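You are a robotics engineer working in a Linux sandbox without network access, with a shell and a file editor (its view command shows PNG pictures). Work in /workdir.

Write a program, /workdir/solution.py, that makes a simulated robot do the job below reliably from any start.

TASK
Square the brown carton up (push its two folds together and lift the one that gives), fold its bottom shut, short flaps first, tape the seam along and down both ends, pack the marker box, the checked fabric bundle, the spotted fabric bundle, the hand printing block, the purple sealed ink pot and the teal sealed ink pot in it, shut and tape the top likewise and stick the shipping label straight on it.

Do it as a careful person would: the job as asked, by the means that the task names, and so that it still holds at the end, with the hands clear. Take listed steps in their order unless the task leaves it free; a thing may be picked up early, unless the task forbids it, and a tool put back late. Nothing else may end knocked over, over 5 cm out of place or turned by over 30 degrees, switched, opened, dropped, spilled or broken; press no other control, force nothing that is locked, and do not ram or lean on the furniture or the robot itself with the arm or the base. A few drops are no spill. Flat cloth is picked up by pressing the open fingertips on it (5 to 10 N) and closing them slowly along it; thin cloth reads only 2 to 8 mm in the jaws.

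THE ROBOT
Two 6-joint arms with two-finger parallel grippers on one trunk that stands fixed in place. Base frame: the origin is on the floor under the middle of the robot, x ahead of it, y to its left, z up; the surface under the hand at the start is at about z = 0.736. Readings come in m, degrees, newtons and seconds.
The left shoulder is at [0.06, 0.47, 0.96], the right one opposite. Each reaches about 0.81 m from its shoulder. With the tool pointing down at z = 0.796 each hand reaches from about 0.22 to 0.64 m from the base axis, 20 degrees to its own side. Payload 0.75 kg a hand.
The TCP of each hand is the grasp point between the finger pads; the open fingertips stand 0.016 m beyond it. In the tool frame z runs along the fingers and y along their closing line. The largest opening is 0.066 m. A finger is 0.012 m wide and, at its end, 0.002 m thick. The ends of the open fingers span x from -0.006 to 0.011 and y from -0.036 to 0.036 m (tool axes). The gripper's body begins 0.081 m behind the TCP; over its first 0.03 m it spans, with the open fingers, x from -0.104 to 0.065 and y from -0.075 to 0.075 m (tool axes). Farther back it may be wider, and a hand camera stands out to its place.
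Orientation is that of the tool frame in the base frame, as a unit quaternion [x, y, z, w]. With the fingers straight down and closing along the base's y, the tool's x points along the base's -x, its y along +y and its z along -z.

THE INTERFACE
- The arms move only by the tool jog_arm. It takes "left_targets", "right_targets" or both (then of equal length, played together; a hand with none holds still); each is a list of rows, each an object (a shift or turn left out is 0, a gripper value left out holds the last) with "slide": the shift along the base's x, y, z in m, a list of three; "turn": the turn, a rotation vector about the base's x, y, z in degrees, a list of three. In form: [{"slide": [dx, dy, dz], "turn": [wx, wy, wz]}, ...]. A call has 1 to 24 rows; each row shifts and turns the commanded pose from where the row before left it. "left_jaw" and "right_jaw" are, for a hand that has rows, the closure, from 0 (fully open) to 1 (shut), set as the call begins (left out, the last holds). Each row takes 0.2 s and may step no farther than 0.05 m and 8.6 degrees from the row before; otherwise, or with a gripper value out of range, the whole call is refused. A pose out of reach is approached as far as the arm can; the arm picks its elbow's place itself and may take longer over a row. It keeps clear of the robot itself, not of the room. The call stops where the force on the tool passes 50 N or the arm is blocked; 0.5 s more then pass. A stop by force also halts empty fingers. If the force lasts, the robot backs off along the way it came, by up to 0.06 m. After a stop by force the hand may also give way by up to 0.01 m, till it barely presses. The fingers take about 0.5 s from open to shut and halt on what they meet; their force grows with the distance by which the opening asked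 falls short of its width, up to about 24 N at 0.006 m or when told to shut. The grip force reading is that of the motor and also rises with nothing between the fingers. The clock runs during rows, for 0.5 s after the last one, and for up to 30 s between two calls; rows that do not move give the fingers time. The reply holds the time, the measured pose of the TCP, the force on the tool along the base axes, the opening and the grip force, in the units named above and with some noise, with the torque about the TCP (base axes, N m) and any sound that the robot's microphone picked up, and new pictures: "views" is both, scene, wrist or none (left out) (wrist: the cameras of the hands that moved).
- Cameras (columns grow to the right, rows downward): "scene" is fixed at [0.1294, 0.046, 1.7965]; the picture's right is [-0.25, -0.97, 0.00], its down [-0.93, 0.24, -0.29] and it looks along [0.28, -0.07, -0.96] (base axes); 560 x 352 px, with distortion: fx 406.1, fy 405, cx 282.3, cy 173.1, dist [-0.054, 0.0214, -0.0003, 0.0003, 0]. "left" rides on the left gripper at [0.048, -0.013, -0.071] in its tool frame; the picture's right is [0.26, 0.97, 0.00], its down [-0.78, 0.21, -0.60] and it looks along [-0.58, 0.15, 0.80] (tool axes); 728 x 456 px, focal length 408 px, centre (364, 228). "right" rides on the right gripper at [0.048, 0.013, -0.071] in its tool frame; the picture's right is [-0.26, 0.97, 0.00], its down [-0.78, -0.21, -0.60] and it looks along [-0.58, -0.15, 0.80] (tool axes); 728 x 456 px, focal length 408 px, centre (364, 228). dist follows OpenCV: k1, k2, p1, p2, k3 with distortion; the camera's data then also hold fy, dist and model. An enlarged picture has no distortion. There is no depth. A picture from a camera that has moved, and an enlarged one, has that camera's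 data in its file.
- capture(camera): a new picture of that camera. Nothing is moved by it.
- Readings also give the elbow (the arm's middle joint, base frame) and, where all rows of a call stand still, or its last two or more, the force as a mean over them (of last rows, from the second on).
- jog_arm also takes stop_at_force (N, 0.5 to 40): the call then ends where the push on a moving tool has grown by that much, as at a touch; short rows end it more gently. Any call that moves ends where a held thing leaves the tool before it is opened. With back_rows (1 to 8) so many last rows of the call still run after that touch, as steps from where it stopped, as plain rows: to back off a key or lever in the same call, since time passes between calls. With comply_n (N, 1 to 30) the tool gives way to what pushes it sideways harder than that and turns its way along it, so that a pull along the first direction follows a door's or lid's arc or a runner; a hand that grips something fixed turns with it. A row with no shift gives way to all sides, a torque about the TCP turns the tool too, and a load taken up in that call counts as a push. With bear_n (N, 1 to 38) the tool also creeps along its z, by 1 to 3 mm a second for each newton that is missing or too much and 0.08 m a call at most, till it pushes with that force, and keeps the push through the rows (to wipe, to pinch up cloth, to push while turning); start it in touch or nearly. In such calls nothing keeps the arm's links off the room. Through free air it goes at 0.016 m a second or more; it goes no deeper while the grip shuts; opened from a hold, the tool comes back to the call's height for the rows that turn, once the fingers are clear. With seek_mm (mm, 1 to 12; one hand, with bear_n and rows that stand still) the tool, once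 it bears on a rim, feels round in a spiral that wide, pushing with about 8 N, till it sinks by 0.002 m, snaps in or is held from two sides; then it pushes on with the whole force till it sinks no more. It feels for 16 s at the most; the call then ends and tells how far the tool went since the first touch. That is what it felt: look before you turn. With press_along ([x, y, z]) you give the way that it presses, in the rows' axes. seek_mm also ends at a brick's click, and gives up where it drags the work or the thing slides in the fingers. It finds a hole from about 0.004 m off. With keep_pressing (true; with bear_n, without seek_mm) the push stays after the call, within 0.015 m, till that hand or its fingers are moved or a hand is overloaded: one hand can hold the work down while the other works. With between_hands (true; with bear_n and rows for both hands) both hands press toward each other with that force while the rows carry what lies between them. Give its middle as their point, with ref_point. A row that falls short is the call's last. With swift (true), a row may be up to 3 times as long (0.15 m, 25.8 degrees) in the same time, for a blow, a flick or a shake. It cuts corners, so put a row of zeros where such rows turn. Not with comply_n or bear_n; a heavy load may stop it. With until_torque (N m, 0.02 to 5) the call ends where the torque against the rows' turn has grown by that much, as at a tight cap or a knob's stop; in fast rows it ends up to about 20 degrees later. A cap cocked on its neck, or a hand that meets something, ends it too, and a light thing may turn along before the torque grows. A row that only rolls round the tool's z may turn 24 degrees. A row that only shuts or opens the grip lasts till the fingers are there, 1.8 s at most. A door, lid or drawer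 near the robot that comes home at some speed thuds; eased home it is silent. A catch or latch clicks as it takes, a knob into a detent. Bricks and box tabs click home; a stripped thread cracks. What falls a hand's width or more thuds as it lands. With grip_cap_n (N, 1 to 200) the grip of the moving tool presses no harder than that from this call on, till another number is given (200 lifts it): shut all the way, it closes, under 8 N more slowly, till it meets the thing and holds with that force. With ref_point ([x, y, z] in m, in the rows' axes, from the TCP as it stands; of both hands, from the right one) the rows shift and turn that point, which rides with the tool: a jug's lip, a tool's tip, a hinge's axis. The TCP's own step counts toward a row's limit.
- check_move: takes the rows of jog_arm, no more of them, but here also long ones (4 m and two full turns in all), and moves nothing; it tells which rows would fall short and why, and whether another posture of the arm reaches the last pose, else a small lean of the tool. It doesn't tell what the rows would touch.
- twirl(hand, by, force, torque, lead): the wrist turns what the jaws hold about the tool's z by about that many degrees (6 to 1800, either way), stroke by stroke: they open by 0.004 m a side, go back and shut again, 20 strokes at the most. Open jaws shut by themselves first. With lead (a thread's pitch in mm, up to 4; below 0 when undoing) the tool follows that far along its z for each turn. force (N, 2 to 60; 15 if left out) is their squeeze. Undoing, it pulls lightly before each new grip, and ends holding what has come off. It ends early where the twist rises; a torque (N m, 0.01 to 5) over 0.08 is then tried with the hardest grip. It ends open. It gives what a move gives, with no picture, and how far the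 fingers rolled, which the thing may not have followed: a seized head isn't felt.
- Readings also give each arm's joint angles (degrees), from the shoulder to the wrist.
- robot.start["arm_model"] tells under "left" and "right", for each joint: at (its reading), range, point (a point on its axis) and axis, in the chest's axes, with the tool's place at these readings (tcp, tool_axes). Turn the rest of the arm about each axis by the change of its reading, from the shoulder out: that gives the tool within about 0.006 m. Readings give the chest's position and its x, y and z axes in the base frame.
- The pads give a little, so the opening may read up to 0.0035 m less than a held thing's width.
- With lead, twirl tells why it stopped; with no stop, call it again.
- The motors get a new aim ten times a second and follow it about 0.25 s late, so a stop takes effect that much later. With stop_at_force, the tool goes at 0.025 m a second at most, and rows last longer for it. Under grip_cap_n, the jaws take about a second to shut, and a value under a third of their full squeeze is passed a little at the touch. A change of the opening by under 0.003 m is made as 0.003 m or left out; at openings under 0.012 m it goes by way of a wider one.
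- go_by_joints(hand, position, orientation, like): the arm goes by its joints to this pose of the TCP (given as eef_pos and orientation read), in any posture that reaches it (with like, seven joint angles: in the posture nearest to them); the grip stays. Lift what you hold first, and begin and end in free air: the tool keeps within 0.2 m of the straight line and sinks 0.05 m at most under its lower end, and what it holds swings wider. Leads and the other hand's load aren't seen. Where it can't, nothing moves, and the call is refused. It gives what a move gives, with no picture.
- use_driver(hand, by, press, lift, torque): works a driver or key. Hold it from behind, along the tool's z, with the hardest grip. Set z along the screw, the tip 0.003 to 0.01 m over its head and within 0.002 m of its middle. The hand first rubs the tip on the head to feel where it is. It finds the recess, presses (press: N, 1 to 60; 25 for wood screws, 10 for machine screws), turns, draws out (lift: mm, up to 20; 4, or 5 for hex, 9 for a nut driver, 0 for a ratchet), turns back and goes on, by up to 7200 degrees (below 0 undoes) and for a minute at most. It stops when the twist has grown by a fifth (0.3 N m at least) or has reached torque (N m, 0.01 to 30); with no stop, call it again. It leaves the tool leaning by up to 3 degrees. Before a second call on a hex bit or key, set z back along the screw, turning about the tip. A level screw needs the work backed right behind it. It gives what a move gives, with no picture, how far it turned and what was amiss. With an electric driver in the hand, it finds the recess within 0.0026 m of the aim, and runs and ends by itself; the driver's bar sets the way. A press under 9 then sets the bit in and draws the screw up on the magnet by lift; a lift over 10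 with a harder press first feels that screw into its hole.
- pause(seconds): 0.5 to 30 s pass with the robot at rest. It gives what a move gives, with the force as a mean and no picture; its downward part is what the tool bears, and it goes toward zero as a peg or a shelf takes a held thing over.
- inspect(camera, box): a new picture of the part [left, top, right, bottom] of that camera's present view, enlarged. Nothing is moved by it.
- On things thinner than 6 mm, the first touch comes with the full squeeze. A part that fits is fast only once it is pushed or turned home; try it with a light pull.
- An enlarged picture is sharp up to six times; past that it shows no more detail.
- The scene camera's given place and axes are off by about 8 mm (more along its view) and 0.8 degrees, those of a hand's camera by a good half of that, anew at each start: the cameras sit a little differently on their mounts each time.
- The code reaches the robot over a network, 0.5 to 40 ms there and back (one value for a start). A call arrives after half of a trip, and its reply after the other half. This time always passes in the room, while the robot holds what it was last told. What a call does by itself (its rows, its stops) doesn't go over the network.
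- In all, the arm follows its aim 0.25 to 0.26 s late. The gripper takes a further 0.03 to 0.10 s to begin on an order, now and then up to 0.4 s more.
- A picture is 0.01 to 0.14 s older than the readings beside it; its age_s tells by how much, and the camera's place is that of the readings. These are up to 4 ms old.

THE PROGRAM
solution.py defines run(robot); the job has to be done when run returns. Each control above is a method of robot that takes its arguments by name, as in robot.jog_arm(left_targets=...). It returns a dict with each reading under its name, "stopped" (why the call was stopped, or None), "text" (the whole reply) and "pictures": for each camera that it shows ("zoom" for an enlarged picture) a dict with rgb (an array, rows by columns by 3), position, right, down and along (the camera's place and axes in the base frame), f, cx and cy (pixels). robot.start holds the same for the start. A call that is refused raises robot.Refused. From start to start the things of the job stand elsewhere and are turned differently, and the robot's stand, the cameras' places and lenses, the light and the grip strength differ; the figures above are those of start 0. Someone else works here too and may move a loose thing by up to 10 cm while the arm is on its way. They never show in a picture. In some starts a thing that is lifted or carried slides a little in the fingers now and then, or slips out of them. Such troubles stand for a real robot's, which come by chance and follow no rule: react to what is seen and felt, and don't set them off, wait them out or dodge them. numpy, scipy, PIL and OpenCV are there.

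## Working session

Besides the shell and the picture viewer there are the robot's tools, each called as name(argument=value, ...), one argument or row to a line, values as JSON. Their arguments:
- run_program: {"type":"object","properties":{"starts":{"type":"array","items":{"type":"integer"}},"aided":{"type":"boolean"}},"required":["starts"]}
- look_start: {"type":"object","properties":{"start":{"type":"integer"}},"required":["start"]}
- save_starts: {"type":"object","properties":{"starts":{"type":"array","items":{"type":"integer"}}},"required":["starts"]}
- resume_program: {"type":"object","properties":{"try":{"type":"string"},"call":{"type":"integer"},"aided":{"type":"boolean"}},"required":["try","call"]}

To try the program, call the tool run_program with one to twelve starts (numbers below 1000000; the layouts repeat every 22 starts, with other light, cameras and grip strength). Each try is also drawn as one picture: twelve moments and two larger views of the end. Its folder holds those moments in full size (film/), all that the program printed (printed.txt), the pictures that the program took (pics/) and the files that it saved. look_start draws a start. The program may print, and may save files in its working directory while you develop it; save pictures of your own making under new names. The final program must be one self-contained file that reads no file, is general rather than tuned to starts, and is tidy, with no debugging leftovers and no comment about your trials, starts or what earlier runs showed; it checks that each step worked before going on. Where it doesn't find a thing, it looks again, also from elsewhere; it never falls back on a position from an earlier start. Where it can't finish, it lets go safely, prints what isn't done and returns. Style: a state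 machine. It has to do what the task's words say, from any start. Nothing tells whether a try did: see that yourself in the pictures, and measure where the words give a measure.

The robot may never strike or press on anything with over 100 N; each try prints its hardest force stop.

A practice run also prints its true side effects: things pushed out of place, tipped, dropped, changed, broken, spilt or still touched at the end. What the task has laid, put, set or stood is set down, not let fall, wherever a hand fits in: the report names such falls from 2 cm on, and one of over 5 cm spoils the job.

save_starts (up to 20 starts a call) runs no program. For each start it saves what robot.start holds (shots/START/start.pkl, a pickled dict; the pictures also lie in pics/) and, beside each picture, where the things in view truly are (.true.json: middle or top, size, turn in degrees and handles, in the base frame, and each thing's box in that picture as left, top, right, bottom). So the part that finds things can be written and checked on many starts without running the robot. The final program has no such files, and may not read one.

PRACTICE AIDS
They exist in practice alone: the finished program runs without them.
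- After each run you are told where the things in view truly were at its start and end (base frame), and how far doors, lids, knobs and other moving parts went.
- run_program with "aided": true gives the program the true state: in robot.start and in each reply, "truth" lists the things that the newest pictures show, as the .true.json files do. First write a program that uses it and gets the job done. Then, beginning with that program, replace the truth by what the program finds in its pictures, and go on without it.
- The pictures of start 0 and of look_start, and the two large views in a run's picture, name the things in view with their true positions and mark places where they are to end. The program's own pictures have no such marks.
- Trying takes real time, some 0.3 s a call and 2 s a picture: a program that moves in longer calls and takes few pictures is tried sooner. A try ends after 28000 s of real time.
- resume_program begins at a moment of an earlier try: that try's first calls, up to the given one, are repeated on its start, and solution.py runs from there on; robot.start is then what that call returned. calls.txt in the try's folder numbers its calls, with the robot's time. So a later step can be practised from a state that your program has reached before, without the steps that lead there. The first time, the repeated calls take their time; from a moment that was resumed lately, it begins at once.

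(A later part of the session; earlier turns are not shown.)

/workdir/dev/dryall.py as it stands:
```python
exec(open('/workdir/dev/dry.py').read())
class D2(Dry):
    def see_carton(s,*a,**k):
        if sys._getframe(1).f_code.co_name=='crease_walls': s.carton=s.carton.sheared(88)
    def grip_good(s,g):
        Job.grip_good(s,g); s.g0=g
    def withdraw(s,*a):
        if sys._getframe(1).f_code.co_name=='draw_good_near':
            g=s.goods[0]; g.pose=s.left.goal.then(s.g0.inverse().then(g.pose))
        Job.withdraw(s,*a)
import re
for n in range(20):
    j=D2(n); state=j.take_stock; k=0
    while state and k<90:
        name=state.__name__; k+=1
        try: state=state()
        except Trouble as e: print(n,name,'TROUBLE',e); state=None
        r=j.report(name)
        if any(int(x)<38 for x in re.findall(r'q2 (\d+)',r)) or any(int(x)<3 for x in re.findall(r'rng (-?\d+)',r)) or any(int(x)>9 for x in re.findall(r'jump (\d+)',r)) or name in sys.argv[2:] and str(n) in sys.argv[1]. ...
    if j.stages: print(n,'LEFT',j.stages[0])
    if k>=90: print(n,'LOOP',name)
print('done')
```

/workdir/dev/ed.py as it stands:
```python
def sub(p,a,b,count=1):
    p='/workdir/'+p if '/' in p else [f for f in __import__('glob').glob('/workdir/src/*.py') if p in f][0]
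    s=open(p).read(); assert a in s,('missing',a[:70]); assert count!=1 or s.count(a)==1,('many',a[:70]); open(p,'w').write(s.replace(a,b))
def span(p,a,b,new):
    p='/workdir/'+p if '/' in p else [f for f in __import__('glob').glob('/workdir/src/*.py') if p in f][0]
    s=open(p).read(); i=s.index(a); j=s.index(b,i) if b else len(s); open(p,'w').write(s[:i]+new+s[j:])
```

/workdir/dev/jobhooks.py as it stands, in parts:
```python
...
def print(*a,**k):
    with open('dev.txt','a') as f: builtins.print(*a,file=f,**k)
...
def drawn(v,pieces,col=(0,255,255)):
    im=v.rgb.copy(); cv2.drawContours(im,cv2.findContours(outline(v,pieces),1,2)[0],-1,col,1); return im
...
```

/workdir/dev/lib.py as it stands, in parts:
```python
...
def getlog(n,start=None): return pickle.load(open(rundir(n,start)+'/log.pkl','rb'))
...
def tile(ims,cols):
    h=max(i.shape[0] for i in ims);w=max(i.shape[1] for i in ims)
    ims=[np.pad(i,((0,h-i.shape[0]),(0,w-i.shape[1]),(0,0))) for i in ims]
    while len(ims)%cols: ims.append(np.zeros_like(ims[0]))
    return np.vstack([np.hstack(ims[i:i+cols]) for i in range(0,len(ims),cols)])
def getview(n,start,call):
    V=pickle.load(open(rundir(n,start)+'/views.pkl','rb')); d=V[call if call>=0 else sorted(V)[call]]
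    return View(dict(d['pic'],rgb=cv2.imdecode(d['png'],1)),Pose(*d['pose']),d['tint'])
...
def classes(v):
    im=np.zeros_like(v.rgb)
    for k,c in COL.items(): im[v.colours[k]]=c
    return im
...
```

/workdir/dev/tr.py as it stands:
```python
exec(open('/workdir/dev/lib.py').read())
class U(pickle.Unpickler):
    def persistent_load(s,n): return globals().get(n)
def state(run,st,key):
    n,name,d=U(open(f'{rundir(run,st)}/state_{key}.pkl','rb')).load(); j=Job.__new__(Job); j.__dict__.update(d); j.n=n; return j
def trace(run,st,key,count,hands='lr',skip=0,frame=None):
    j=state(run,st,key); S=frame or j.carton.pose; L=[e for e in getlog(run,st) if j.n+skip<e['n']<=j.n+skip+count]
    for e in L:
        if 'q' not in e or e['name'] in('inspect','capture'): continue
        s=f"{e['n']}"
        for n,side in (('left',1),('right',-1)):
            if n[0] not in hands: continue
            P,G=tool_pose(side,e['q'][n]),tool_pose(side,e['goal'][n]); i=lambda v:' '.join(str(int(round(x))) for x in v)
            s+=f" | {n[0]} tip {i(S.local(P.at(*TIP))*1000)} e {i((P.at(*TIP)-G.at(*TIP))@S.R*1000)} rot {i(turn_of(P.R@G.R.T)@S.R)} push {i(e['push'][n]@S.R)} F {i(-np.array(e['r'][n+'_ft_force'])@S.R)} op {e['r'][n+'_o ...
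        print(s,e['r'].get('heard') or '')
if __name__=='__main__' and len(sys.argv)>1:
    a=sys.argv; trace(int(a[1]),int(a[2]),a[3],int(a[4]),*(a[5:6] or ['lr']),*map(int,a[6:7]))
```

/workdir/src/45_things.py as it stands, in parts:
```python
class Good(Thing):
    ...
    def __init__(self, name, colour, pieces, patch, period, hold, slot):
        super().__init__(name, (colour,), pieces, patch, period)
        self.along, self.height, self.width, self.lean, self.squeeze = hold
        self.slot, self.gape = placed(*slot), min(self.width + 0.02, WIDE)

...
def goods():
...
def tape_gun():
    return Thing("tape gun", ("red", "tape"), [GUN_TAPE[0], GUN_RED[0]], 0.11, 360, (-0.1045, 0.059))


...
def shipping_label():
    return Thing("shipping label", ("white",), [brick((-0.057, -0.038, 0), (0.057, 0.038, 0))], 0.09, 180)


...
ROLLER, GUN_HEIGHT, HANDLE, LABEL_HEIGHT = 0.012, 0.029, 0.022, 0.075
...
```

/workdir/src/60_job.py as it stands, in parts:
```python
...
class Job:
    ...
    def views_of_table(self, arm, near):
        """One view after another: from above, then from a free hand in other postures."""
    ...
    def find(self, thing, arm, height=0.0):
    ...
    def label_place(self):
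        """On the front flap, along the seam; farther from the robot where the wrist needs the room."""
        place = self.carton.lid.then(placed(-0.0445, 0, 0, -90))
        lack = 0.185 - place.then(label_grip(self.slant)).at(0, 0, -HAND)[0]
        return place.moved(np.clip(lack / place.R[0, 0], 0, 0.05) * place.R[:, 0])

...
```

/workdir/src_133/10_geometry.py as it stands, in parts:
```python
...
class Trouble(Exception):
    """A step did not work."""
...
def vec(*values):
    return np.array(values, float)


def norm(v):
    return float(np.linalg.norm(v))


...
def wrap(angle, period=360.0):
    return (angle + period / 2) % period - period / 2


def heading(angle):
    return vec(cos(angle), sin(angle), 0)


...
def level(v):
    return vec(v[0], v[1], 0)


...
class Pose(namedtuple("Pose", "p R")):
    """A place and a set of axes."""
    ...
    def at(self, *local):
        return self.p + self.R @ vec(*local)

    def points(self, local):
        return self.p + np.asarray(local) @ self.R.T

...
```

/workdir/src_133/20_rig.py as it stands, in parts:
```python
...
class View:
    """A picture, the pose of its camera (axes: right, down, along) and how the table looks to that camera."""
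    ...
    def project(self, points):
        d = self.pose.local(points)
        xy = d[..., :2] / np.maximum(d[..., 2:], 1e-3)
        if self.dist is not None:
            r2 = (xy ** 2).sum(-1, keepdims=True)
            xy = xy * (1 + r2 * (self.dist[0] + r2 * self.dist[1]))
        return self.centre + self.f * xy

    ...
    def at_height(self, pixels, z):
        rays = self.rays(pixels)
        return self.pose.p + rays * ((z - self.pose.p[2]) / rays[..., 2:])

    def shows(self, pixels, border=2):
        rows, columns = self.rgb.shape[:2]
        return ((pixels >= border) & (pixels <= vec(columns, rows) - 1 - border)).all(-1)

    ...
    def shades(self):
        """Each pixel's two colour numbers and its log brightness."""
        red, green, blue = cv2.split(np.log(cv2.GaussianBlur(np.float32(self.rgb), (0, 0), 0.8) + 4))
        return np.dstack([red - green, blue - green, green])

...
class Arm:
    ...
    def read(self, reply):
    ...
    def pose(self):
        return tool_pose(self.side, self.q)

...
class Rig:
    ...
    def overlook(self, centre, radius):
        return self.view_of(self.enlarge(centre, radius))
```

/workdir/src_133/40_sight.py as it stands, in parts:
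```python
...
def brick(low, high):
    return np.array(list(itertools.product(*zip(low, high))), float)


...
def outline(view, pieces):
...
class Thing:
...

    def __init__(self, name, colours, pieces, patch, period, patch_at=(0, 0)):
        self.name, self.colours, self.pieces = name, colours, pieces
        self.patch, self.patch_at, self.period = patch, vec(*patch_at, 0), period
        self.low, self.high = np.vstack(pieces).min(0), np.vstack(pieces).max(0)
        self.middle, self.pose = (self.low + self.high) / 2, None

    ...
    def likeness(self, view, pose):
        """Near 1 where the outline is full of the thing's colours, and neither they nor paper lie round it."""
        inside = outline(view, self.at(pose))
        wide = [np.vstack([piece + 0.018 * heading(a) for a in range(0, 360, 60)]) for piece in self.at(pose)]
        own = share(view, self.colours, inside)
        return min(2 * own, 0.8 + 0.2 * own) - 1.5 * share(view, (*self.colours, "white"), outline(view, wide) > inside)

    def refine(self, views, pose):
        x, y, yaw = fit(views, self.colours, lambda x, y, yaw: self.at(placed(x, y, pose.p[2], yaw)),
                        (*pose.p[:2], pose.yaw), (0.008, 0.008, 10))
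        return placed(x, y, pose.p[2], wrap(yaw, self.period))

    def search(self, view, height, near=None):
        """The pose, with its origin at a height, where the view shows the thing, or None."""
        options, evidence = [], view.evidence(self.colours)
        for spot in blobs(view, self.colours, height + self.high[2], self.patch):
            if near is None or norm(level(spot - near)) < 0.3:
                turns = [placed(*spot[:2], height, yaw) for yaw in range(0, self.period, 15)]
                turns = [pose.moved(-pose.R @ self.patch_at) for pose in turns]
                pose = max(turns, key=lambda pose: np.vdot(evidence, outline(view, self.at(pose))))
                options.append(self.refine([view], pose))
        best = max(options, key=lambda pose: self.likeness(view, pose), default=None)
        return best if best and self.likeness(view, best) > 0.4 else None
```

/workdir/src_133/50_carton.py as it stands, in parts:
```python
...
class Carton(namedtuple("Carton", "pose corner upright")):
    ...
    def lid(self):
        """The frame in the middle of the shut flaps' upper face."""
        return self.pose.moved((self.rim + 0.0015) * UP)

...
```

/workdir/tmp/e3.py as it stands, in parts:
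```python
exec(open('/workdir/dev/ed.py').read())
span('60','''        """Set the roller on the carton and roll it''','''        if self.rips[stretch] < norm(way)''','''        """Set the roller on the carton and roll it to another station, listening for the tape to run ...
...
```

```bash
cd /workdir; sed -n 168,210p runs/133_start37/dev.txt; grep -n "def take_label" src/60_job.py; sed -n '/---- .*label/,$p' src/60_job.py
```

```text
      contrast 0.12 0.13
== 810 take_label t=1187 k=0.72
      card 0.97 table 0.020   811  seen [ 0.413 -0.034] 52 th 90/None err [-0. -2.  3.] 0.4 t90 
      site off 7 2
    shippi scene [-306. -320.] 2 hand [-307. -320.] 2 sh 0.88
    lh [ 59.3  26.1 112.3]
take_label: the label does not hang from the fingers
== 827 review_label t=1206 k=0.72
      card 0.97 table 0.019   829  seen [ 0.413 -0.034] 52 th 90/90 err [-0. -2.  3.] 0.4 t90 
== 829 lay_label t=1209 k=0.72
    cc [-0.3 -0.3  0.1]
    lh [-5.8 73.1 32.1]
lay_label: the label does not hang from the fingers
== 833 review_label1 t=1216 k=0.72
== 842 take_label1 t=1231 k=0.72
      card 0.97 table 0.019   843  seen [ 0.413 -0.034] 52 th 90/None err [-0. -2.  3.] 0.5 t90 
      site off 7 2
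    shippi scene [-306. -320.] 2 hand [-312. -316.] 3 sh 0.88
    lh [ 60.4  24.5 110.5]
take_label: the label does not hang from the fingers
== 857 review_label2 t=1249 k=0.72
      card 0.97 table 0.019   859  seen [ 0.413 -0.034] 52 th 90/90 err [-0. -2.  3.] 0.5 t90 
== 859 lay_label1 t=1252 k=0.72
    cc [-0.1 -0.1  0.5]
    lh [-3.6 79.3 26. ]
lay_label: the label does not hang from the fingers
== 863 review_label3 t=1259 k=0.72
== 872 take_label2 t=1274 k=0.72
      card 0.97 table 0.019   873  seen [ 0.413 -0.034] 52 th 90/None err [-0. -2.  3.] 0.5 t90 
      site off 7 2
    shippi scene [-306. -320.] 2 hand [-311. -317.] 3 sh 0.88
    lh [ 62.   26.5 112.1]
take_label: the label does not hang from the fingers
== 887 give_up t=1292 k=0.72
       
Not done: stick the label on
end 897
1046:    def take_label(self):
    # ---- labelling

    def take_label(self):
        """Pinch the end of the label that stands out from the feeder, and peel it off."""
        rig, right = self.rig, self.right
        self.slide_carton(self.taping_sites[1], slack=2)
        self.find(self.label, right, LABEL_HEIGHT)
        label = self.label.pose

        def before(slant, bend):
            return posture(-1, label.then(label_grip(slant).moved(-0.035 * heading(slant))), bend)

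        self.slant, bend = max(itertools.product(range(55, 81, 5), (1, -1)),
                               key=lambda way: min(ease(before(*way)), 0) + 0.4 * way[0] - way[1])
        grip, near = label.then(label_grip(self.slant)), before(self.slant, bend)
        rig.swing({right: raised(-1, near, 0.2)}, jaws={right: 0.026})
        rig.swing({right: near})
        rig.settle(right)
        self.confirm(self.label, rig.overlook(label.p, 0.14), 0.004)
        rig.move({right: grip}, speed=0.04)
        rig.settle(right, tries=1)
        rig.grip({right: SHUT})
        rig.move({right: [grip.moved(label.R @ shift) for shift in (vec(-0.01, 0, 0.01), vec(-0.02, 0, 0.07))]}, speed=0.03)
        self.see_label_in_hand()
        rig.swing({right: raised(-1, right.goal_q, 0.19)}, speed=0.12)
        return self.lay_label

    def see_label_in_hand(self):
        """The hand's pose in the frame of the label that hangs from it."""
        grip = label_grip(self.slant)
        held = self.right.pose.then(grip.inverse())
        view = self.rig.overlook(held.p, 0.12)

        def pieces(x, y, yaw):
            return [held.then(placed(x, y, 0, yaw)).points(piece) for piece in hanging_label()]

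        x, y, yaw = fit([view], self.label.colours, pieces, (0, 0, 0), (0.005, 0.005, 5), doubt=0.4)
        if share(view, self.label.colours, outline(view, pieces(x, y, yaw))) < 0.5 or math.hypot(x, y) > 0.014:
            raise Trouble("the label does not hang from the fingers")
        return grip if math.hypot(x, y) < 0.004 and abs(yaw) < 3 else placed(x, y, 0, yaw).inverse().then(grip)

    @property
    def label_place(self):
        """On the front flap, along the seam; farther from the robot where the wrist needs the room."""
        place = self.carton.lid.then(placed(-0.0445, 0, 0, -90))
        lack = 0.185 - place.then(label_grip(self.slant)).at(0, 0, -HAND)[0]
        return place.moved(np.clip(lack / place.R[0, 0], 0, 0.05) * place.R[:, 0])

    def lay_label(self):
        """Let the hanging end of the label down on the carton, then the rest."""
        rig, right, place = self.rig, self.right, self.label_place
        way = [place.then(placed(*shift, 0)) for shift in ((0.013, 0.004, 0.07), (0.01, 0.004, 0.045), (0.001, 0.002, 0.025), (-0.003, 0.002, 0.011))]
        over = posture(-1, way[0].then(label_grip(self.slant)), -1)
        rig.swing({right: raised(-1, over, 0.14)}, speed=0.15)
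        rig.swing({right: over}, speed=0.1)
        rig.settle(right)
        self.confirm_carton(SHUT_FLAPS)
        grip = self.see_label_in_hand()
        rig.move({right: way[0].then(grip)}, speed=0.03)
        rig.settle(right)
        self.label_laid = True
        rig.move({right: [pose.then(grip) for pose in way[1:]]}, speed=0.025)
        return self.press_label

    def press_label(self):
        """Hold the label down while the right hand slips out, and press it on all over."""
        rig, left, right, place = self.rig, self.left, self.right, self.label_place

        def fingers(along, height=0.0):
            return place.then(touching(vec(along, 0, height), UP, pitched(heading(-20), 43)))

        def press(along):
            left.relax()
            rig.move({left: [left.goal.moved(0.006 * UP), fingers(along, 0.012)]}, speed=0.08)
            left.push_point, left.push = TIP, -8 * UP
            rig.move({left: fingers(along)}, speed=0.02)

        rig.swing({left: raised(1, posture(1, fingers(0.01)), 0.08)}, jaws={left: 0.03})
        press(0.01)
        if norm(right.goal.p - place.p) < 0.1:
            rig.move({right: right.goal.moved(0.003 * UP)}, speed=0.01, jaws={right: 0.01})
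            rig.move({right: right.goal.moved(place.R @ vec(-0.012, -0.03, 0))}, speed=0.02)
            rig.move({right: right.goal.moved(place.R @ vec(0.02, -0.03, 0.12))}, speed=0.08)
        self.park(right)
        for along in (0.047, 0.029, -0.01, -0.029, -0.047):
            press(along)
        self.withdraw(left)
        return self.check_label

    def check_label(self):
        self.see_carton(SHUT_FLAPS)
        lid = self.carton.lid
        label = self.label.search(self.rig.overlook(lid.p, 0.16), lid.p[2], lid.p)
        if not label or abs(wrap(label.yaw - lid.yaw, 90)) > 6 or norm(label.p - self.label_place.p) > 0.03:
            raise Trouble("the label is not straight on the carton")
        self.end_stage()

    def review_label(self):
        right = self.right
        if self.label_laid:
            self.withdraw(self.left)
            return self.press_label
        if right.jaw == SHUT and self.mishaps % 2:
            self.rise(right, 0.3)
            self.see_carton(SHUT_FLAPS)
            return self.lay_label
        self.withdraw(*self.rig.arms)
        return self.take_label


def run(robot):
    Job(robot).run()
```

```bash
cd /workdir; grep -n "def shipping_label" -A6 src/45_things.py; sed -n 117,175p src/60_job.py; cat > tmp/l7.py <<'E'
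exec(open('/workdir/dev/cv.py').read())
j=state(133,37,'take_label'); print(j.label.pose and (j.label.pose.p,j.label.pose.yaw)); j2=state(133,37,'review_label'); print(j2.label.pose.p,j2.label.pose.yaw)
V=pickle.load(open('/workdir/runs/133_start37/views.pkl','rb')); ks=[k for k in V if 811<k<827]; print(ks)
ims=[]
for k in ks[:2]:
    v=getview(133,37,k); ims+=[cv2.resize(x,None,fx=0.6,fy=0.6) for x in (drawn(v,j2.label.at(j2.label.pose)),classes(v))]
out(tile(ims,2))
E
python3 tmp/l7.py
```

```text
61:def shipping_label():
62-    return Thing("shipping label", ("white",), [brick((-0.057, -0.038, 0), (0.057, 0.038, 0))], 0.09, 180)
63-
64-
65-# The gun's frame has its origin in the roller, x from the handle toward the roller and z along the roller's axle.
66-ROLLER, GUN_HEIGHT, HANDLE, LABEL_HEIGHT = 0.012, 0.029, 0.022, 0.075
67-FEEDER = [brick((-0.034, -0.059, -LABEL_HEIGHT), (0.086, 0.059, 0)), brick((-0.057, -0.038, -0.005), (0, 0.038, 0))]
    def find(self, thing, arm, height=0.0):
        for view in self.views_of_table(arm, thing.pose):
            pose = thing.search(view, arm.table + height)
            if pose:
                close = self.rig.overlook(pose.at(*thing.middle), 0.07 + norm(thing.high - thing.low) / 2)
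                thing.pose = thing.refine([view, close], pose)
                return
        raise Trouble(f"the {thing.name} is not to be seen")

    @staticmethod
    def confirm(thing, view, within=0.012):
        """Make sure, with a hand about to take a thing, that it still lies where it was seen."""
        pose = thing.refine([view], thing.pose)
        shift = norm(pose.at(*thing.middle) - thing.pose.at(*thing.middle))
        if share(view, thing.colours, outline(view, thing.at(pose))) < 0.2 or shift > within:
            raise Trouble(f"the {thing.name} has been moved")

    def confirm_carton(self, folds=OPEN_FLAPS):
        """The same for the carton, however it stands or lies."""
        middle = self.carton.middle
        view = self.rig.overlook(middle, 0.25)

        def pieces(x, y, yaw):
            return self.carton._replace(pose=self.carton.pose.swung(middle, UP, yaw).moved(vec(x, y, 0))).pieces(folds)

        x, y, yaw = fit([view], CARD, pieces, (0, 0, 0), (0.01, 0.01, 4), stiffness=100)
        if math.hypot(x, y) > 0.009 or abs(yaw) > 4:
            raise Trouble("the carton has been moved")

    def check_carton(self, view, pieces):
        region = outline(view, pieces)
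        bare = cv2.erode(np.uint8(view.painted("table")), np.ones((7, 7), np.uint8))
        if share(view, CARD, region) < 0.3 or bare[region > 0].mean() > 0.03:
            raise Trouble("the carton is not as it should be")

    def spot_carton(self, height):
        """A view of the whole working place, and the middle of the carton in it if its top is so high."""
        view = self.rig.overlook(vec(0.45, 0, self.table), 0.4)
        spots = blobs(view, CARD, self.table + height, 0.35)
        if not len(spots):
            raise Trouble("the carton is not to be seen")
        return view, spots[0]

    def see_flat_carton(self):
        view, spot = self.spot_carton(0)
        x, y, yaw = fit([view], ("card",), lambda *place: flat_carton(*place, self.table), (*spot[:2], 0), (0.03, 0.03, 12))
        self.carton = Carton(lying(x, y, self.table, yaw, 2), 2, False)
        self.check_carton(view, self.carton.pieces())
        return view

    def see_lying_carton(self, middle, *corner):
        def carton(x, y, yaw, corner=90):
            return Carton(lying(x, y, self.table, yaw, max(corner, 2)), max(corner, 2), self.carton.upright)

        view = self.rig.overlook(middle, 0.28)
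        self.carton = carton(*fit([view], CARD, lambda *numbers: carton(*numbers).pieces(),
                                  (*middle[:2], 0, *corner), (0.02, 0.02, 6, 8)[:3 + len(corner)]))
        self.check_carton(view, self.carton.pieces())

(array([ 0.7383, -0.2359,  0.8092]), -3.945755355431074)
[ 0.7382 -0.2359  0.8115] -4.030642062764059
[812, 813, 814, 822]
```

View /workdir/tmp/m.png

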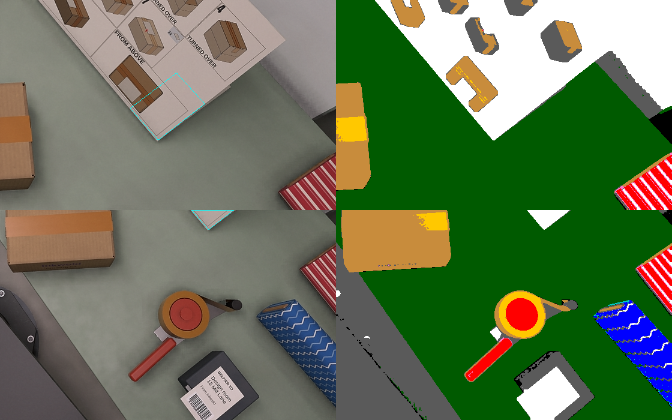

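```bash
cd /workdir; sed -n 1,60p src/45_things.py; grep -n "def take_stock" -A28 src/60_job.py; ls -d runs/*/views.pkl | awk -F/ '{print $2}' | cut -d_ -f1 | sort | uniq -c | tail -22 | tr '\n' ' '
```

```text
class Good(Thing):
    """A thing to pack. `hold` tells where the fingers take it (along it, how high, how wide it is there), how the
    hand leans and how hard it squeezes; `slot` is its pose in the carton."""

    def __init__(self, name, colour, pieces, patch, period, hold, slot):
        super().__init__(name, (colour,), pieces, patch, period)
        self.along, self.height, self.width, self.lean, self.squeeze = hold
        self.slot, self.gape = placed(*slot), min(self.width + 0.02, WIDE)

    def grip(self, roll=0.0):
        """The hand's pose in the good's frame."""
        return tip_at(vec(self.along, 0, self.height + 0.02 * abs(sin(roll))), rot(X, roll) @ pitched(X, self.lean))

    @property
    def square_grips(self):
        return [self.grip(roll) for roll in (0, 4, -4, 8, -8)]

    @property
    def far_grips(self):
        """Grips that reach farther, as they lean more and may sit askew."""
        along = -0.025 if self.period == 180 else self.along
        return [tip_at(vec(along, 0, self.height + 0.02 * abs(sin(roll))), rot(heading(skew), roll) @ pitched(heading(skew), 34))
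                for skew in ((0, 10, -10, 18, -18) if self.period > 15 else (0,)) for roll in (0, 5, -5, 10, -10, 14, -14)]

    def stowed(self):
        """The hand's pose in the carton. It only just fits between the long flaps, so it rolls to reach aside."""
        upright = self.slot.then(self.grip())
        rolled = [upright.swung(upright.at(*TIP), Y, roll) for roll in np.arange(-25, 25, 0.5)]
        hand = min(rolled, key=lambda pose: abs(pose.at(*RAIL)[0]))
        foot = np.vstack(self.pieces) * vec(1, 1, 0)
        return hand.moved((self.slot.p[2] - hand.then(self.grip().inverse()).points(foot)[:, 2].min()) * UP)


def goods():
    box = [brick((-0.055, -0.0225, 0), (0.055, 0.0225, 0.02))]
    bundle = [brick((-0.049, -0.02, 0.005), (0.049, 0.02, 0.028))]
    block = [brick((-0.024, -0.024, 0.003), (0.024, 0.024, 0.02)), drum(0, 0, 0.011, 0.02, 0.043)]
    pot = [drum(0, 0, 0.022, 0.03, 0.041)]
    return [
        Good("marker box", "blue", box, 0.07, 180, (-0.002, 0.005, 0.045, 25, 5), (0.033, -0.056, 0.007, -90)),
        Good("checked fabric bundle", "pink", bundle, 0.08, 180, (0.024, 0.007, 0.042, 2, 10), (0.036, 0.061, 0.006, -90)),
        Good("spotted fabric bundle", "green", bundle, 0.08, 180, (0.025, 0.007, 0.042, 2, 10), (-0.036, 0.063, 0.006, -90)),
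        Good("hand printing block", "card", block, 0.05, 90, (0.004, 0.024, 0.024, 34, 10), (-0.034, -0.074, 0.007, -96)),
        Good("purple ink pot", "purple", pot, 0.045, 15, (0.004, 0.023, 0.044, 26, 10), (-0.036, -0.018, 0.006, -96)),
        Good("teal ink pot", "teal", pot, 0.045, 15, (0.003, 0.023, 0.044, 22, 10), (0.032, -0.044, 0.027, -90))]


def tape_gun():
    return Thing("tape gun", ("red", "tape"), [GUN_TAPE[0], GUN_RED[0]], 0.11, 360, (-0.1045, 0.059))


def gun_from_near(pose):
    """The gun's handle and hub alone: in the hand's shadow the roll loses its colour."""
    gun = Thing("tape gun", ("red",), GUN_RED, 0.11, 360)
    gun.pose = pose
    return gun


211:    def take_stock(self):
212-        """Find all things, and choose where the carton is to stand."""
213-        for thing in self.goods:
214-            self.find(thing, self.left)
215-        self.find(self.gun, self.right, GUN_HEIGHT)
216-        self.find(self.label, self.right, LABEL_HEIGHT)
217-        edge = self.edge.at(0, -self.edge.p[1] - 0.08, 0)[0]
218-        ahead = np.clip(edge + 0.075, 0.41, 0.45) - shoulder(-1)[0]
219-        self.taping_sites = []
220-        for reach in (0.548, 0.575):
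221-            aside = min(math.sqrt(reach ** 2 - ahead ** 2), 0.43)
222-            self.taping_sites.append(placed(*(shoulder(-1)[:2] + (ahead, aside)), self.table, atan2(aside, ahead)))
223-
224-        near = max(edge + 0.055, 0.35)
225-
226-        def room(y):
227-            folds = np.array(list(itertools.product(np.arange(near - 0.14, LYING_X + 0.14, 0.02),
228-                                                    (y - 2 * HALF_WIDE, y + 2 * HALF_LONG), [self.table])))
229-            hands = [self.room_at_folds(vec(x, y, self.table + BOARD), 0) for x in np.linspace(near, LYING_X, 4)]
230-            return min(self.room(folds), *hands, 0.03) - 0.01 * abs(y + 0.05)
231-
232-        self.crease_site = vec(near, max(np.arange(-0.15, 0.03, 0.005), key=room), BOARD)
233-        ahead = np.clip(edge + 0.1, 0.385, 0.42)
234-        self.standing_sites = [placed(ahead, min(self.crease_site[1] - 0.01, FOLDING_Y), self.table, -4),
235-                               placed(ahead, 0.6 * (ahead - 0.385), self.table, 2)]
236-        self.end_stage()
237-        return self.line_up
238-
239-    def review_table(self):
     10 113      10 114       1 115       1 116       1 117       1 118       1 119       1 120       1 121       1 122       1 123       1 124       1 125       1 126       1 127      12 128       1 129       1 130       1 131       1 132      12 133       1 134 
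```

```bash
cd /workdir; cat > tmp/l8.py <<'E'
exec(open('/workdir/dev/cv.py').read())
import collections
R=collections.defaultdict(list)
for d in sorted(glob.glob('/workdir/runs/1[123][3488]_start*/views.pkl')):
    run,st=map(int,d.split('/')[-2].split('_start'))
    try: j=state(run,st,'take_stock'); j2=state(run,st,'line_up')
    except Exception: continue
    if run not in map(int,sys.argv[1:]): continue
    V=pickle.load(open(d,'rb')); L=getlog(run,st); T={}
    for e in L:
        if e['n']<=j2.n:
            for t in e['r'].get('truth') or []: T[t['name']]=t
    for k in [k for k in V if j.n<k<=j2.n]:
        x=V[k]; v=View(dict(x['pic'],rgb=cv2.imdecode(x['png'],1)),Pose(*x['pose']),x['tint']); c=v.at_height(v.centre,j.table)
        if abs(c[0]-0.48)>0.02 or abs(c[1]+0.35)>0.02: continue
        for th,h,nm in ((shipping_label(),LABEL_HEIGHT,'shipping label'),(tape_gun(),GUN_HEIGHT,'red tape gun')):
            got=[]; lk=th.likeness
            th.likeness=lambda v,p:(got.append((p,lk(v,p))),got[-1][1])[1]
            th.search(v,j.table+h)
            for p,l in got[:-1]:
                ok=norm(level(p.at(*th.middle)-T[nm]['centre']))<0.06
                if ok or l>0.15:
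                    ring=outline(v,[p.points(brick((-0.03,-0.056,-0.003),(0.03,0.056,0)))])>outline(v,[p.points(brick((-0.06,-0.042,-0.003),(0.06,0.042,0)))])
                    R[nm,ok].append((round(l,2),st)+((round(float(np.mean((v.shades[...,2]-v.tint[2])[ring>0]<-0.4)),2),) if 'lab' in nm else ()))
        break
for k,x in R.items(): print(k,sorted(x))
E
(python3 tmp/l8.py 113 128 & python3 tmp/l8.py 114 133; wait) 2>&1 | sed 's/np.True_/T/; s/np.False_/F/'
```

```text
(no output)
```

```bash
cd /workdir; ls runs/133_start37/state_* | xargs -n1 basename | tr '\n' ' ' | cut -c1-600; head -8 runs/133_start37/dev.txt; python3 - <<'E'
exec(open('/workdir/dev/cv.py').read())
V=pickle.load(open('/workdir/runs/133_start37/views.pkl','rb'))
for k in list(V)[:26]:
    v=getview(133,37,k); print(k,v.at_height(v.centre,0.736).round(2),end=';')
E
```

```text
state_brace.pkl state_carry_over.pkl state_carry_over1.pkl state_check_tape.pkl state_check_tape1.pkl state_crease_walls.pkl state_draw_good_near.pkl state_end.pkl state_fold_back.pkl state_fold_back1.pkl state_fold_front.pkl state_fold_front1.pkl state_fold_left.pkl state_fold_left1.pkl state_fold_right.pkl state_fold_right1.pkl state_get_ready.pkl state_give_up.pkl state_lay_label.pkl state_lay_label1.pkl state_lay_over.pkl state_let_go.pkl state_line_up.pkl state_line_up1.pkl state_next_good.pkl state_next_good1.pkl state_next_good2.pkl state_next_good3.pkl state_next_good4.pkl state_next_g
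== 0 get_ready t=0 k=1.10
      card 0.96 table 0.019   42  seen [ 0.596 -0.096] -5 th 2/None err [ 1. -2.  1.] 0.7 t0 
== 42 take_stock t=66 k=1.10
== 58 line_up t=66 k=1.10
      card 0.97 table 0.016   59  seen [ 0.596 -0.095] -5 th 2/None err [ 0. -1. -1.] 0.9 t0 
    cc [ 0.1 -0.3 -0.2]
   table seen 0.7342 felt 0.7356 0.7362 edge 0.285 -5
== 75 square_up t=97 k=1.10
42 [ 0.42 -0.02  0.74];43 [ 0.42 -0.02  0.74];44 [ 0.42 -0.02  0.74];45 [ 0.42 -0.02  0.74];46 [ 0.42 -0.02  0.74];47 [ 0.42 -0.02  0.74];48 [ 0.42 -0.02  0.74];49 [ 0.42 -0.02  0.74];50 [ 0.42 -0.02  0.74];51 [ 0.42 -0.02  0.74];52 [ 0.42 -0.02  0.74];53 [ 0.42 -0.02  0.74];54 [ 0.42 -0.02  0.74];55 [ 0.42 -0.02  0.74];56 [ 0.42 -0.02  0.74];57 [ 0.42 -0.02  0.74];58 [ 0.42 -0.02  0.74];59 [ 0.42 -0.02  0.74];62 [ 0.42 -0.02  0.74];98 [ 0.42 -0.02  0.74];99 [ 0.42 -0.02  0.74];102 [ 0.42 -0.02  0.74];140 [ 0.42 -0.02  0.74];145 [ 0.42 -0.02  0.74];156 [ 0.42 -0.02  0.74];169 [ 0.42 -0.02  0.74];
```

```bash
cd /workdir; sed -i 's/v.at_height(v.centre,j.table)/v.at_height(vec(*v.rgb.shape[1::-1])\/2,j.table)/; s/abs(c\[0\]-0.48)>0.02 or abs(c\[1\]+0.35)>0.02/abs(c[0]-0.48)>0.04 or abs(c[1]+0.35)>0.05/' tmp/l8.py; (python3 tmp/l8.py 113 128 & python3 tmp/l8.py 114 133; wait) 2>&1 | sed 's/np.True_/T/; s/np.False_/F/'
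```

```text
('shipping label', True) [(0.98, 1, 0.94), (0.99, 3, 0.98), (0.99, 4, 0.97), (0.99, 7, 0.98), (0.99, 9, 0.94), (0.99, 10, 1.0), (0.99, 14, 0.98), (0.99, 14, 0.98), (1.0, 2, 0.98), (1.0, 5, 0.95), (1.0, 5, 0.95), (1.0, 6, 0.96), (1.0, 8, 0.95), (1.0, 12, 0.99), (1.0, 13, 0.95), (1.0, 15, 0.95), (1.0, 15, 0.95), (1.0, 16, 0.97), (1.0, 16, 0.97), (1.0, 18, 0.98), (1.0, 18, 0.98), (1.0, 19, 0.95)]
('shipping label', False) [(0.24, 10, 0.76), (0.26, 19, 0.0), (0.29, 12, 0.2), (0.31, 18, 0.0), (0.31, 18, 0.25), (0.31, 18, 0.25), (0.32, 6, 0.73), (0.32, 18, 0.25), (0.34, 12, 0.59), (0.34, 18, 0.26), (0.41, 2, 0.0), (0.43, 6, 0.0), (0.45, 15, 0.38), (0.46, 16, 0.2), (0.47, 16, 0.2), (0.49, 15, 0.39), (0.57, 7, 0.28), (0.57, 12, 0.12), (0.61, 14, 0.0), (0.62, 14, 0.0), (0.63, 8, 0.1), (0.65, 7, 0.88), (0.74, 19, 0.12), (0.78, 3, 0.0), (0.78, 3, 0.0), (0.79, 6, 0.29), (0.79, 10, 0.32), (0.84, 9, 0.0), (0.96, 4, 0.0)]
('red tape gun', True) [(0.31, 1), (0.31, 13), (0.32, 10), (0.33, 12), (0.34, 9), (0.35, 6), (0.36, 8), (0.36, 19), (0.38, 3), (0.39, 7), (0.39, 15), (0.4, 15), (0.4, 16), (0.4, 16), (0.41, 5), (0.41, 5), (0.41, 18), (0.41, 18), (0.45, 2), (0.46, 4), (0.89, 6), (0.91, 1), (0.92, 13), (0.94, 2), (0.95, 5), (0.95, 5), (0.95, 7), (0.95, 8), (0.95, 9), (0.96, 3), (0.96, 10), (0.96, 15), (0.96, 15), (0.96, 16), (0.96, 16), (0.97, 4), (0.97, 12), (0.97, 14), (0.97, 14), (0.97, 18), (0.97, 18), (0.97, 19)]
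('red tape gun', False) [(0.18, 14), (0.31, 14)]
('shipping label', True) [(0.96, 25, 0.94), (0.98, 40, 0.97), (0.99, 3, 0.98), (0.99, 7, 0.98), (0.99, 10, 1.0), (0.99, 14, 0.98), (0.99, 22, 0.96), (0.99, 23, 0.98), (0.99, 32, 0.95), (0.99, 33, 0.99), (0.99, 35, 0.95), (0.99, 37, 0.97), (1.0, 5, 0.95), (1.0, 13, 0.95), (1.0, 15, 0.95), (1.0, 16, 0.97), (1.0, 18, 0.98), (1.0, 19, 0.95), (1.0, 20, 0.97), (1.0, 21, 0.93), (1.0, 24, 0.95), (1.0, 29, 0.96)]
('shipping label', False) [(0.2, 10, 0.75), (0.23, 16, 0.0), (0.23, 40, 0.83), (0.24, 21, 0.66), (0.25, 19, 0.0), (0.3, 18, 0.0), (0.32, 10, 0.19), (0.34, 37, 0.92), (0.35, 29, 0.0), (0.36, 18, 0.3), (0.38, 23, 0.65), (0.38, 25, 0.74), (0.39, 24, 0.95), (0.41, 18, 0.29), (0.44, 16, 0.19), (0.44, 23, 0.61), (0.45, 15, 0.37), (0.53, 20, 0.03), (0.55, 33, 0.0), (0.57, 7, 0.28), (0.62, 14, 0.0), (0.62, 19, 0.0), (0.66, 7, 0.9), (0.7, 32, 0.79), (0.74, 22, 0.1), (0.75, 10, 0.31), (0.77, 33, 0.0), (0.78, 3, 0.0), (0.78, 3, 0.0), (0.78, 21, 0.0), (0.85, 21, 0.0), (0.9, 40, 0.38), (0.91, 40, 0.0), (1.0, 37, 0.29)]
('red tape gun', True) [(0.24, 35), (0.26, 32), (0.28, 37), (0.3, 24), (0.31, 33), (0.32, 13), (0.33, 10), (0.36, 19), (0.36, 22), (0.37, 3), (0.37, 40), (0.39, 7), (0.39, 15), (0.39, 21), (0.4, 16), (0.4, 18), (0.41, 5), (0.42, 29), (0.43, 23), (0.44, 20), (0.85, 25), (0.9, 35), (0.91, 37), (0.92, 13), (0.92, 24), (0.94, 32), (0.95, 5), (0.95, 7), (0.95, 20), (0.95, 21), (0.96, 3), (0.96, 10), (0.96, 14), (0.96, 15), (0.96, 16), (0.96, 22), (0.96, 23), (0.97, 18), (0.97, 19), (0.97, 29), (0.97, 33), (0.97, 40)]
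('red tape gun', False) [(0.31, 14), (0.49, 24), (0.52, 25), (0.64, 32), (0.73, 37)]
```

```bash
cd /workdir; cat > tmp/l9.py <<'E'
exec(open('/workdir/dev/cv.py').read())
import collections
R=[]
for d in sorted(glob.glob('/workdir/runs/1[123][3488]_start*/views.pkl')):
    run,st=map(int,d.split('/')[-2].split('_start'))
    if run not in map(int,sys.argv[1:]): continue
    try: j=state(run,st,'take_stock'); j2=state(run,st,'line_up')
    except Exception: continue
    V=pickle.load(open(d,'rb')); L=getlog(run,st); T={}
    for e in L:
        if e['n']<=j2.n:
            for t in e['r'].get('truth') or []: T[t['name'],round(t['centre'][0],2)]=t
    done=set()
    for k in [k for k in V if j.n<k<=j2.n]:
        x=V[k]; v=View(dict(x['pic'],rgb=cv2.imdecode(x['png'],1)),Pose(*x['pose']),x['tint']); c=v.at_height(vec(*v.rgb.shape[1::-1])/2,j.table)
        if abs(c[0]-0.48)>0.04 or abs(abs(c[1])-0.35)>0.05 or np.sign(c[1]) in done or v.f[0]>1300: continue
        done.add(np.sign(c[1]))
        for th,h in ([(shipping_label(),LABEL_HEIGHT),(tape_gun(),GUN_HEIGHT)] if c[1]<0 else [(g,0) for g in goods()]):
            got=[]; lk=th.likeness
            th.likeness=lambda v,p:(got.append((p,lk(v,p))),got[-1][1])[1]
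            th.search(v,j.table+h)
            for p,l in got[:-1]:
                dist=min(norm(level(p.at(*th.middle)-t['centre'])) for (n,_),t in T.items() if n[-7:]==th.name[-7:])
                wide=np.vstack([piece+0.018*heading(a) for a in range(0,360,60) for piece in th.at(p)])
                R.append((th.name,run,st,round(l,2),round(dist,3),round(float(v.shows(v.project(wide)).mean()),2),p.p[:2].round(2)))
pickle.dump(R,open(f'/workdir/tmp/l9_{sys.argv[1]}.pkl','wb'))
E
(python3 tmp/l9.py 113 128 & python3 tmp/l9.py 114 133; wait) 2>&1 | tail -3; python3 - <<'E'
import pickle
R=pickle.load(open('/workdir/tmp/l9_113.pkl','rb'))+pickle.load(open('/workdir/tmp/l9_114.pkl','rb'))
for n in dict.fromkeys(r[0] for r in R):
    best={}
    for r in R:
        if r[0]==n and r[4]<0.025: best[r[1:3]]=max(best.get(r[1:3],(0,)),(r[3],r[5]))
    print(n,len(best),'true',sorted(best.values())[:5],'least shown',min(b[1] for b in best.values()))
    print('   false',[(r[3],r[5],*map(float,r[6])) for r in sorted([r for r in R if r[0]==n and r[4]>=0.025],key=lambda r:-r[3]*r[5])[:7]])
E
```

```text
    for t in e['r'].get('truth') or []: T[t['name'],round(t['centre'][0],2)]=t
                                                          ~^^^^^^^^^^
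KeyError: 'centre'Traceback (most recent call last):
  File "<stdin>", line 2, in <module>
FileNotFoundError: [Errno 2] No such file or directory: '/workdir/tmp/l9_113.pkl'
```

```bash
cd /workdir; sed -i "s/for t in e\['r'\].get('truth') or \[\]: T\[/for t in [t for t in e['r'].get('truth') or [] if 'centre' in t]: T[/" tmp/l9.py; (python3 tmp/l9.py 113 128 & python3 tmp/l9.py 114 133; wait) 2>&1 | tail -3; cat > tmp/l10.py <<'E'
import pickle
R=pickle.load(open('/workdir/tmp/l9_113.pkl','rb'))+pickle.load(open('/workdir/tmp/l9_114.pkl','rb'))
for n in dict.fromkeys(r[0] for r in R):
    best={}
    for r in R:
        if r[0]==n and r[4]<0.025: best[r[1:3]]=max(best.get(r[1:3],(0,)),(r[3],r[5]))
    print(n,len(best),'true',sorted(best.values())[:5],'least shown',min([b[1] for b in best.values()]+[9]))
    print('   false',[(r[3],r[5],*map(float,r[6])) for r in sorted([r for r in R if r[0]==n and r[4]>=0.025],key=lambda r:-r[3]*r[5])[:7]])
E
python3 tmp/l10.py
```

```text
marker box 43 true [(0.9, 0.92), (0.9, 0.94), (0.9, 1.0), (0.91, 0.79), (0.91, 1.0)] least shown 0.79
   false []
checked fabric bundle 43 true [(0.91, 1.0), (0.91, 1.0), (0.91, 1.0), (0.92, 1.0), (0.92, 1.0)] least shown 1.0
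   false [(0.34, 0.56, 0.49, -0.08), (0.34, 0.5, 0.45, -0.03), (0.25, 0.5, 0.43, -0.08), (0.25, 0.5, 0.43, -0.08), (0.24, 0.5, 0.43, -0.08), (0.17, 0.67, 0.47, -0.06)]
spotted fabric bundle 43 true [(0.73, 1.0), (0.73, 1.0), (0.74, 1.0), (0.89, 1.0), (0.9, 1.0)] least shown 1.0
   false []
hand printing block 43 true [(0.98, 1.0), (0.98, 1.0), (0.98, 1.0), (0.98, 1.0), (0.98, 1.0)] least shown 1.0
   false [(0.21, 1.0, 0.34, 0.12), (0.16, 1.0, 0.35, 0.13), (0.15, 1.0, 0.56, 0.13), (0.14, 1.0, 0.55, 0.09), (0.13, 1.0, 0.55, 0.19), (0.13, 1.0, 0.55, 0.19), (0.12, 1.0, 0.55, 0.1)]
purple ink pot 43 true [(0.79, 1.0), (0.8, 1.0), (0.93, 1.0), (0.93, 1.0), (0.94, 1.0)] least shown 1.0
   false [(0.17, 1.0, 0.59, 0.31), (0.17, 1.0, 0.59, 0.31), (0.17, 1.0, 0.59, 0.31), (0.17, 1.0, 0.62, 0.27), (0.66, 0.25, 0.88, 0.51), (0.13, 1.0, 0.62, 0.33), (0.07, 0.48, 0.79, 0.65)]
teal ink pot 43 true [(0.97, 1.0), (0.97, 1.0), (0.97, 1.0), (0.97, 1.0), (0.97, 1.0)] least shown 1.0
   false [(0.22, 0.6, 0.36, 0.82), (0.13, 1.0, 0.58, 0.26), (0.13, 1.0, 0.64, 0.26), (0.13, 1.0, 0.62, 0.24), (0.13, 1.0, 0.58, 0.26), (0.13, 1.0, 0.65, 0.26), (0.12, 1.0, 0.59, 0.26)]
shipping label 44 true [(0.96, 1.0), (0.98, 1.0), (0.98, 1.0), (0.99, 0.5), (0.99, 0.75)] least shown 0.5
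   false [(0.7, 0.75, 0.73, -0.26), (0.66, 0.75, 0.73, -0.04), (0.65, 0.75, 0.73, -0.04), (0.78, 0.62, 0.77, -0.09), (0.78, 0.62, 0.77, -0.09), (0.78, 0.62, 0.77, -0.09), (0.78, 0.62, 0.77, -0.09)]
tape gun 17 true [(0.24, 0.96), (0.26, 1.0), (0.28, 1.0), (0.31, 1.0), (0.31, 1.0)] least shown 0.96
   false [(0.97, 1.0, 0.58, -0.43), (0.97, 1.0, 0.63, -0.36), (0.97, 1.0, 0.62, -0.38), (0.97, 1.0, 0.58, -0.43), (0.97, 1.0, 0.7, -0.34), (0.97, 1.0, 0.58, -0.43), (0.97, 1.0, 0.63, -0.36)]
```

```bash
cd /workdir; grep -n "\.search(" src/*.py dev/*.py; python3 - <<'E'
exec(open('/workdir/dev/cv.py').read())
j=state(133,37,'review_label')
for k in (812,814,822): print(j.label.likeness(getview(133,37,k),j.label.pose))
R=pickle.load(open('/workdir/tmp/l9_113.pkl','rb'))+pickle.load(open('/workdir/tmp/l9_114.pkl','rb'))
print(sorted([(r[3],*map(float,r[6])) for r in R if 'lab' in r[0] and r[4]>0.025 and r[5]==1])[-5:])
E
```

```text
src/60_job.py:119:            pose = thing.search(view, arm.table + height)
src/60_job.py:1136:        label = self.label.search(self.rig.overlook(lid.p, 0.16), lid.p[2], lid.p)
dev/q2.py:12:    g=tape_gun(); p=g.search(v,z+GUN_HEIGHT); ed=table_edge(v,z)
0.42923377008989183
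0.4154950365354443
0.4176770932860353
[(-0.4, 0.8, -0.22), (0.1, 0.56, -0.27), (0.2, 0.58, -0.7)]
```

```bash
cd /workdir; cat > tmp/e.py <<'E'
exec(open('/workdir/dev/ed.py').read())
sub('40','''    def __init__(self, name, colours, pieces, patch, period, patch_at=(0, 0)):
        self.name, self.colours, self.pieces = name, colours, pieces
''','''    def __init__(self, name, colours, pieces, patch, period, patch_at=(0, 0), least_likeness=0.4):
        self.name, self.colours, self.pieces, self.least_likeness = name, colours, pieces, least_likeness
''')
sub('40','''        """The pose, with its origin at a height, where the view shows the thing, or None."""''','''        """The poses, with their origins at a height, where the view seems to show the thing; the likeliest first."""''')
sub('40','''        best = max(options, key=lambda pose: self.likeness(view, pose), default=None)
        return best if best and self.likeness(view, best) > 0.4 else None''','''        options = [pose for pose in options if self.likeness(view, pose) > 0.4]
        return sorted(options, key=lambda pose: -self.likeness(view, pose))''')
span('60','    def find(self','        raise Trouble(f"the {thing.name} is not to be seen")','''    def find(self, thing, arm, height=0.0):
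        """Look until a view shows the whole thing and what lies round it."""
        for view in self.views_of_table(arm, thing.pose):
            for pose in thing.search(view, arm.table + height):
                close = self.rig.overlook(pose.at(*thing.middle), 0.07 + norm(thing.high - thing.low) / 2)
                pose = thing.refine([view, close], pose)
                whole = view if view.shows(view.project(np.vstack(thing.at(pose))), 15).all() else close
                if thing.likeness(whole, pose) > thing.least_likeness:
                    thing.pose = pose
                    return
''')
sub('45','0.09, 180)','0.09, 180, least_likeness=0.75)')
sub('60','''        label = self.label.search(self.rig.overlook(lid.p, 0.16), lid.p[2], lid.p)
        if not label or abs(wrap(label.yaw - lid.yaw, 90)) > 6 or norm(label.p - self.label_place.p) > 0.03:
''','''        labels = self.label.search(self.rig.overlook(lid.p, 0.16), lid.p[2], lid.p)
        if not any(abs(wrap(label.yaw - lid.yaw, 90)) < 6 and norm(label.p - self.label_place.p) < 0.03 for label in labels):
''')
E
python3 tmp/e.py; python3 dev/dryall.py 99; grep -n "== .* take_gun" runs/133_start{32,33,25,35,37,21,40}/dev.txt | sed 's/runs.//'; cat dev/mk.sh
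```

```text
13 stand_up       t=359 | R q2 18 q4 12 rng 7 jump 8
13 stow_good      t=480 | L q2 36 q4 83 rng 12 jump 4
done
133_start32/dev.txt:29:== 194 take_gun t=293 k=0.75
133_start33/dev.txt:29:== 203 take_gun t=295 k=0.73
133_start33/dev.txt:137:== 649 take_gun1 t=953 k=0.67
133_start33/dev.txt:171:== 789 take_gun2 t=1142 k=0.67
133_start33/dev.txt:190:== 896 take_gun3 t=1286 k=0.67
133_start33/dev.txt:209:== 1003 take_gun4 t=1432 k=0.67
133_start25/dev.txt:29:== 202 take_gun t=295 k=0.63
133_start25/dev.txt:151:== 697 take_gun1 t=1046 k=0.64
133_start35/dev.txt:29:== 196 take_gun t=287 k=0.60
133_start35/dev.txt:137:== 654 take_gun1 t=966 k=0.66
133_start37/dev.txt:36:== 242 take_gun t=346 k=0.71
133_start37/dev.txt:45:== 266 take_gun1 t=378 k=0.71
133_start37/dev.txt:150:== 709 take_gun2 t=1044 k=0.72
133_start21/dev.txt:29:== 204 take_gun t=298 k=0.62
133_start21/dev.txt:129:== 634 take_gun1 t=936 k=0.59
133_start40/dev.txt:29:== 201 take_gun t=294 k=0.72
133_start40/dev.txt:138:== 654 take_gun1 t=969 k=0.55
#!/bin/bash
# mk.sh 'python config lines' [extra files]
cd /workdir/dev; c="$1"; shift; (cat ../src/*.py jobhooks.py "$@"; echo; echo "$c") > ../solution.py; python3 -m py_compile ../solution.py
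```

```bash
cd /workdir; dev/mk.sh "SNAPS=('fold_back','tape_far_end','let_go'); STOP=None"; cp -r src src_135; cat dev/sum.sh; df -h /workdir | tail -1
```

```text
#!/bin/bash
# sum.sh run : troubles of each start
for d in /workdir/runs/$1_start*; do echo "-- ${d##*start}"; grep -nE '^[a-z_]+: |NOTE|Traceback|Error|done' $d/dev.txt | cut -c1-${2:-120}; done
/dev/vda        252G   11G   71G  14% /
```

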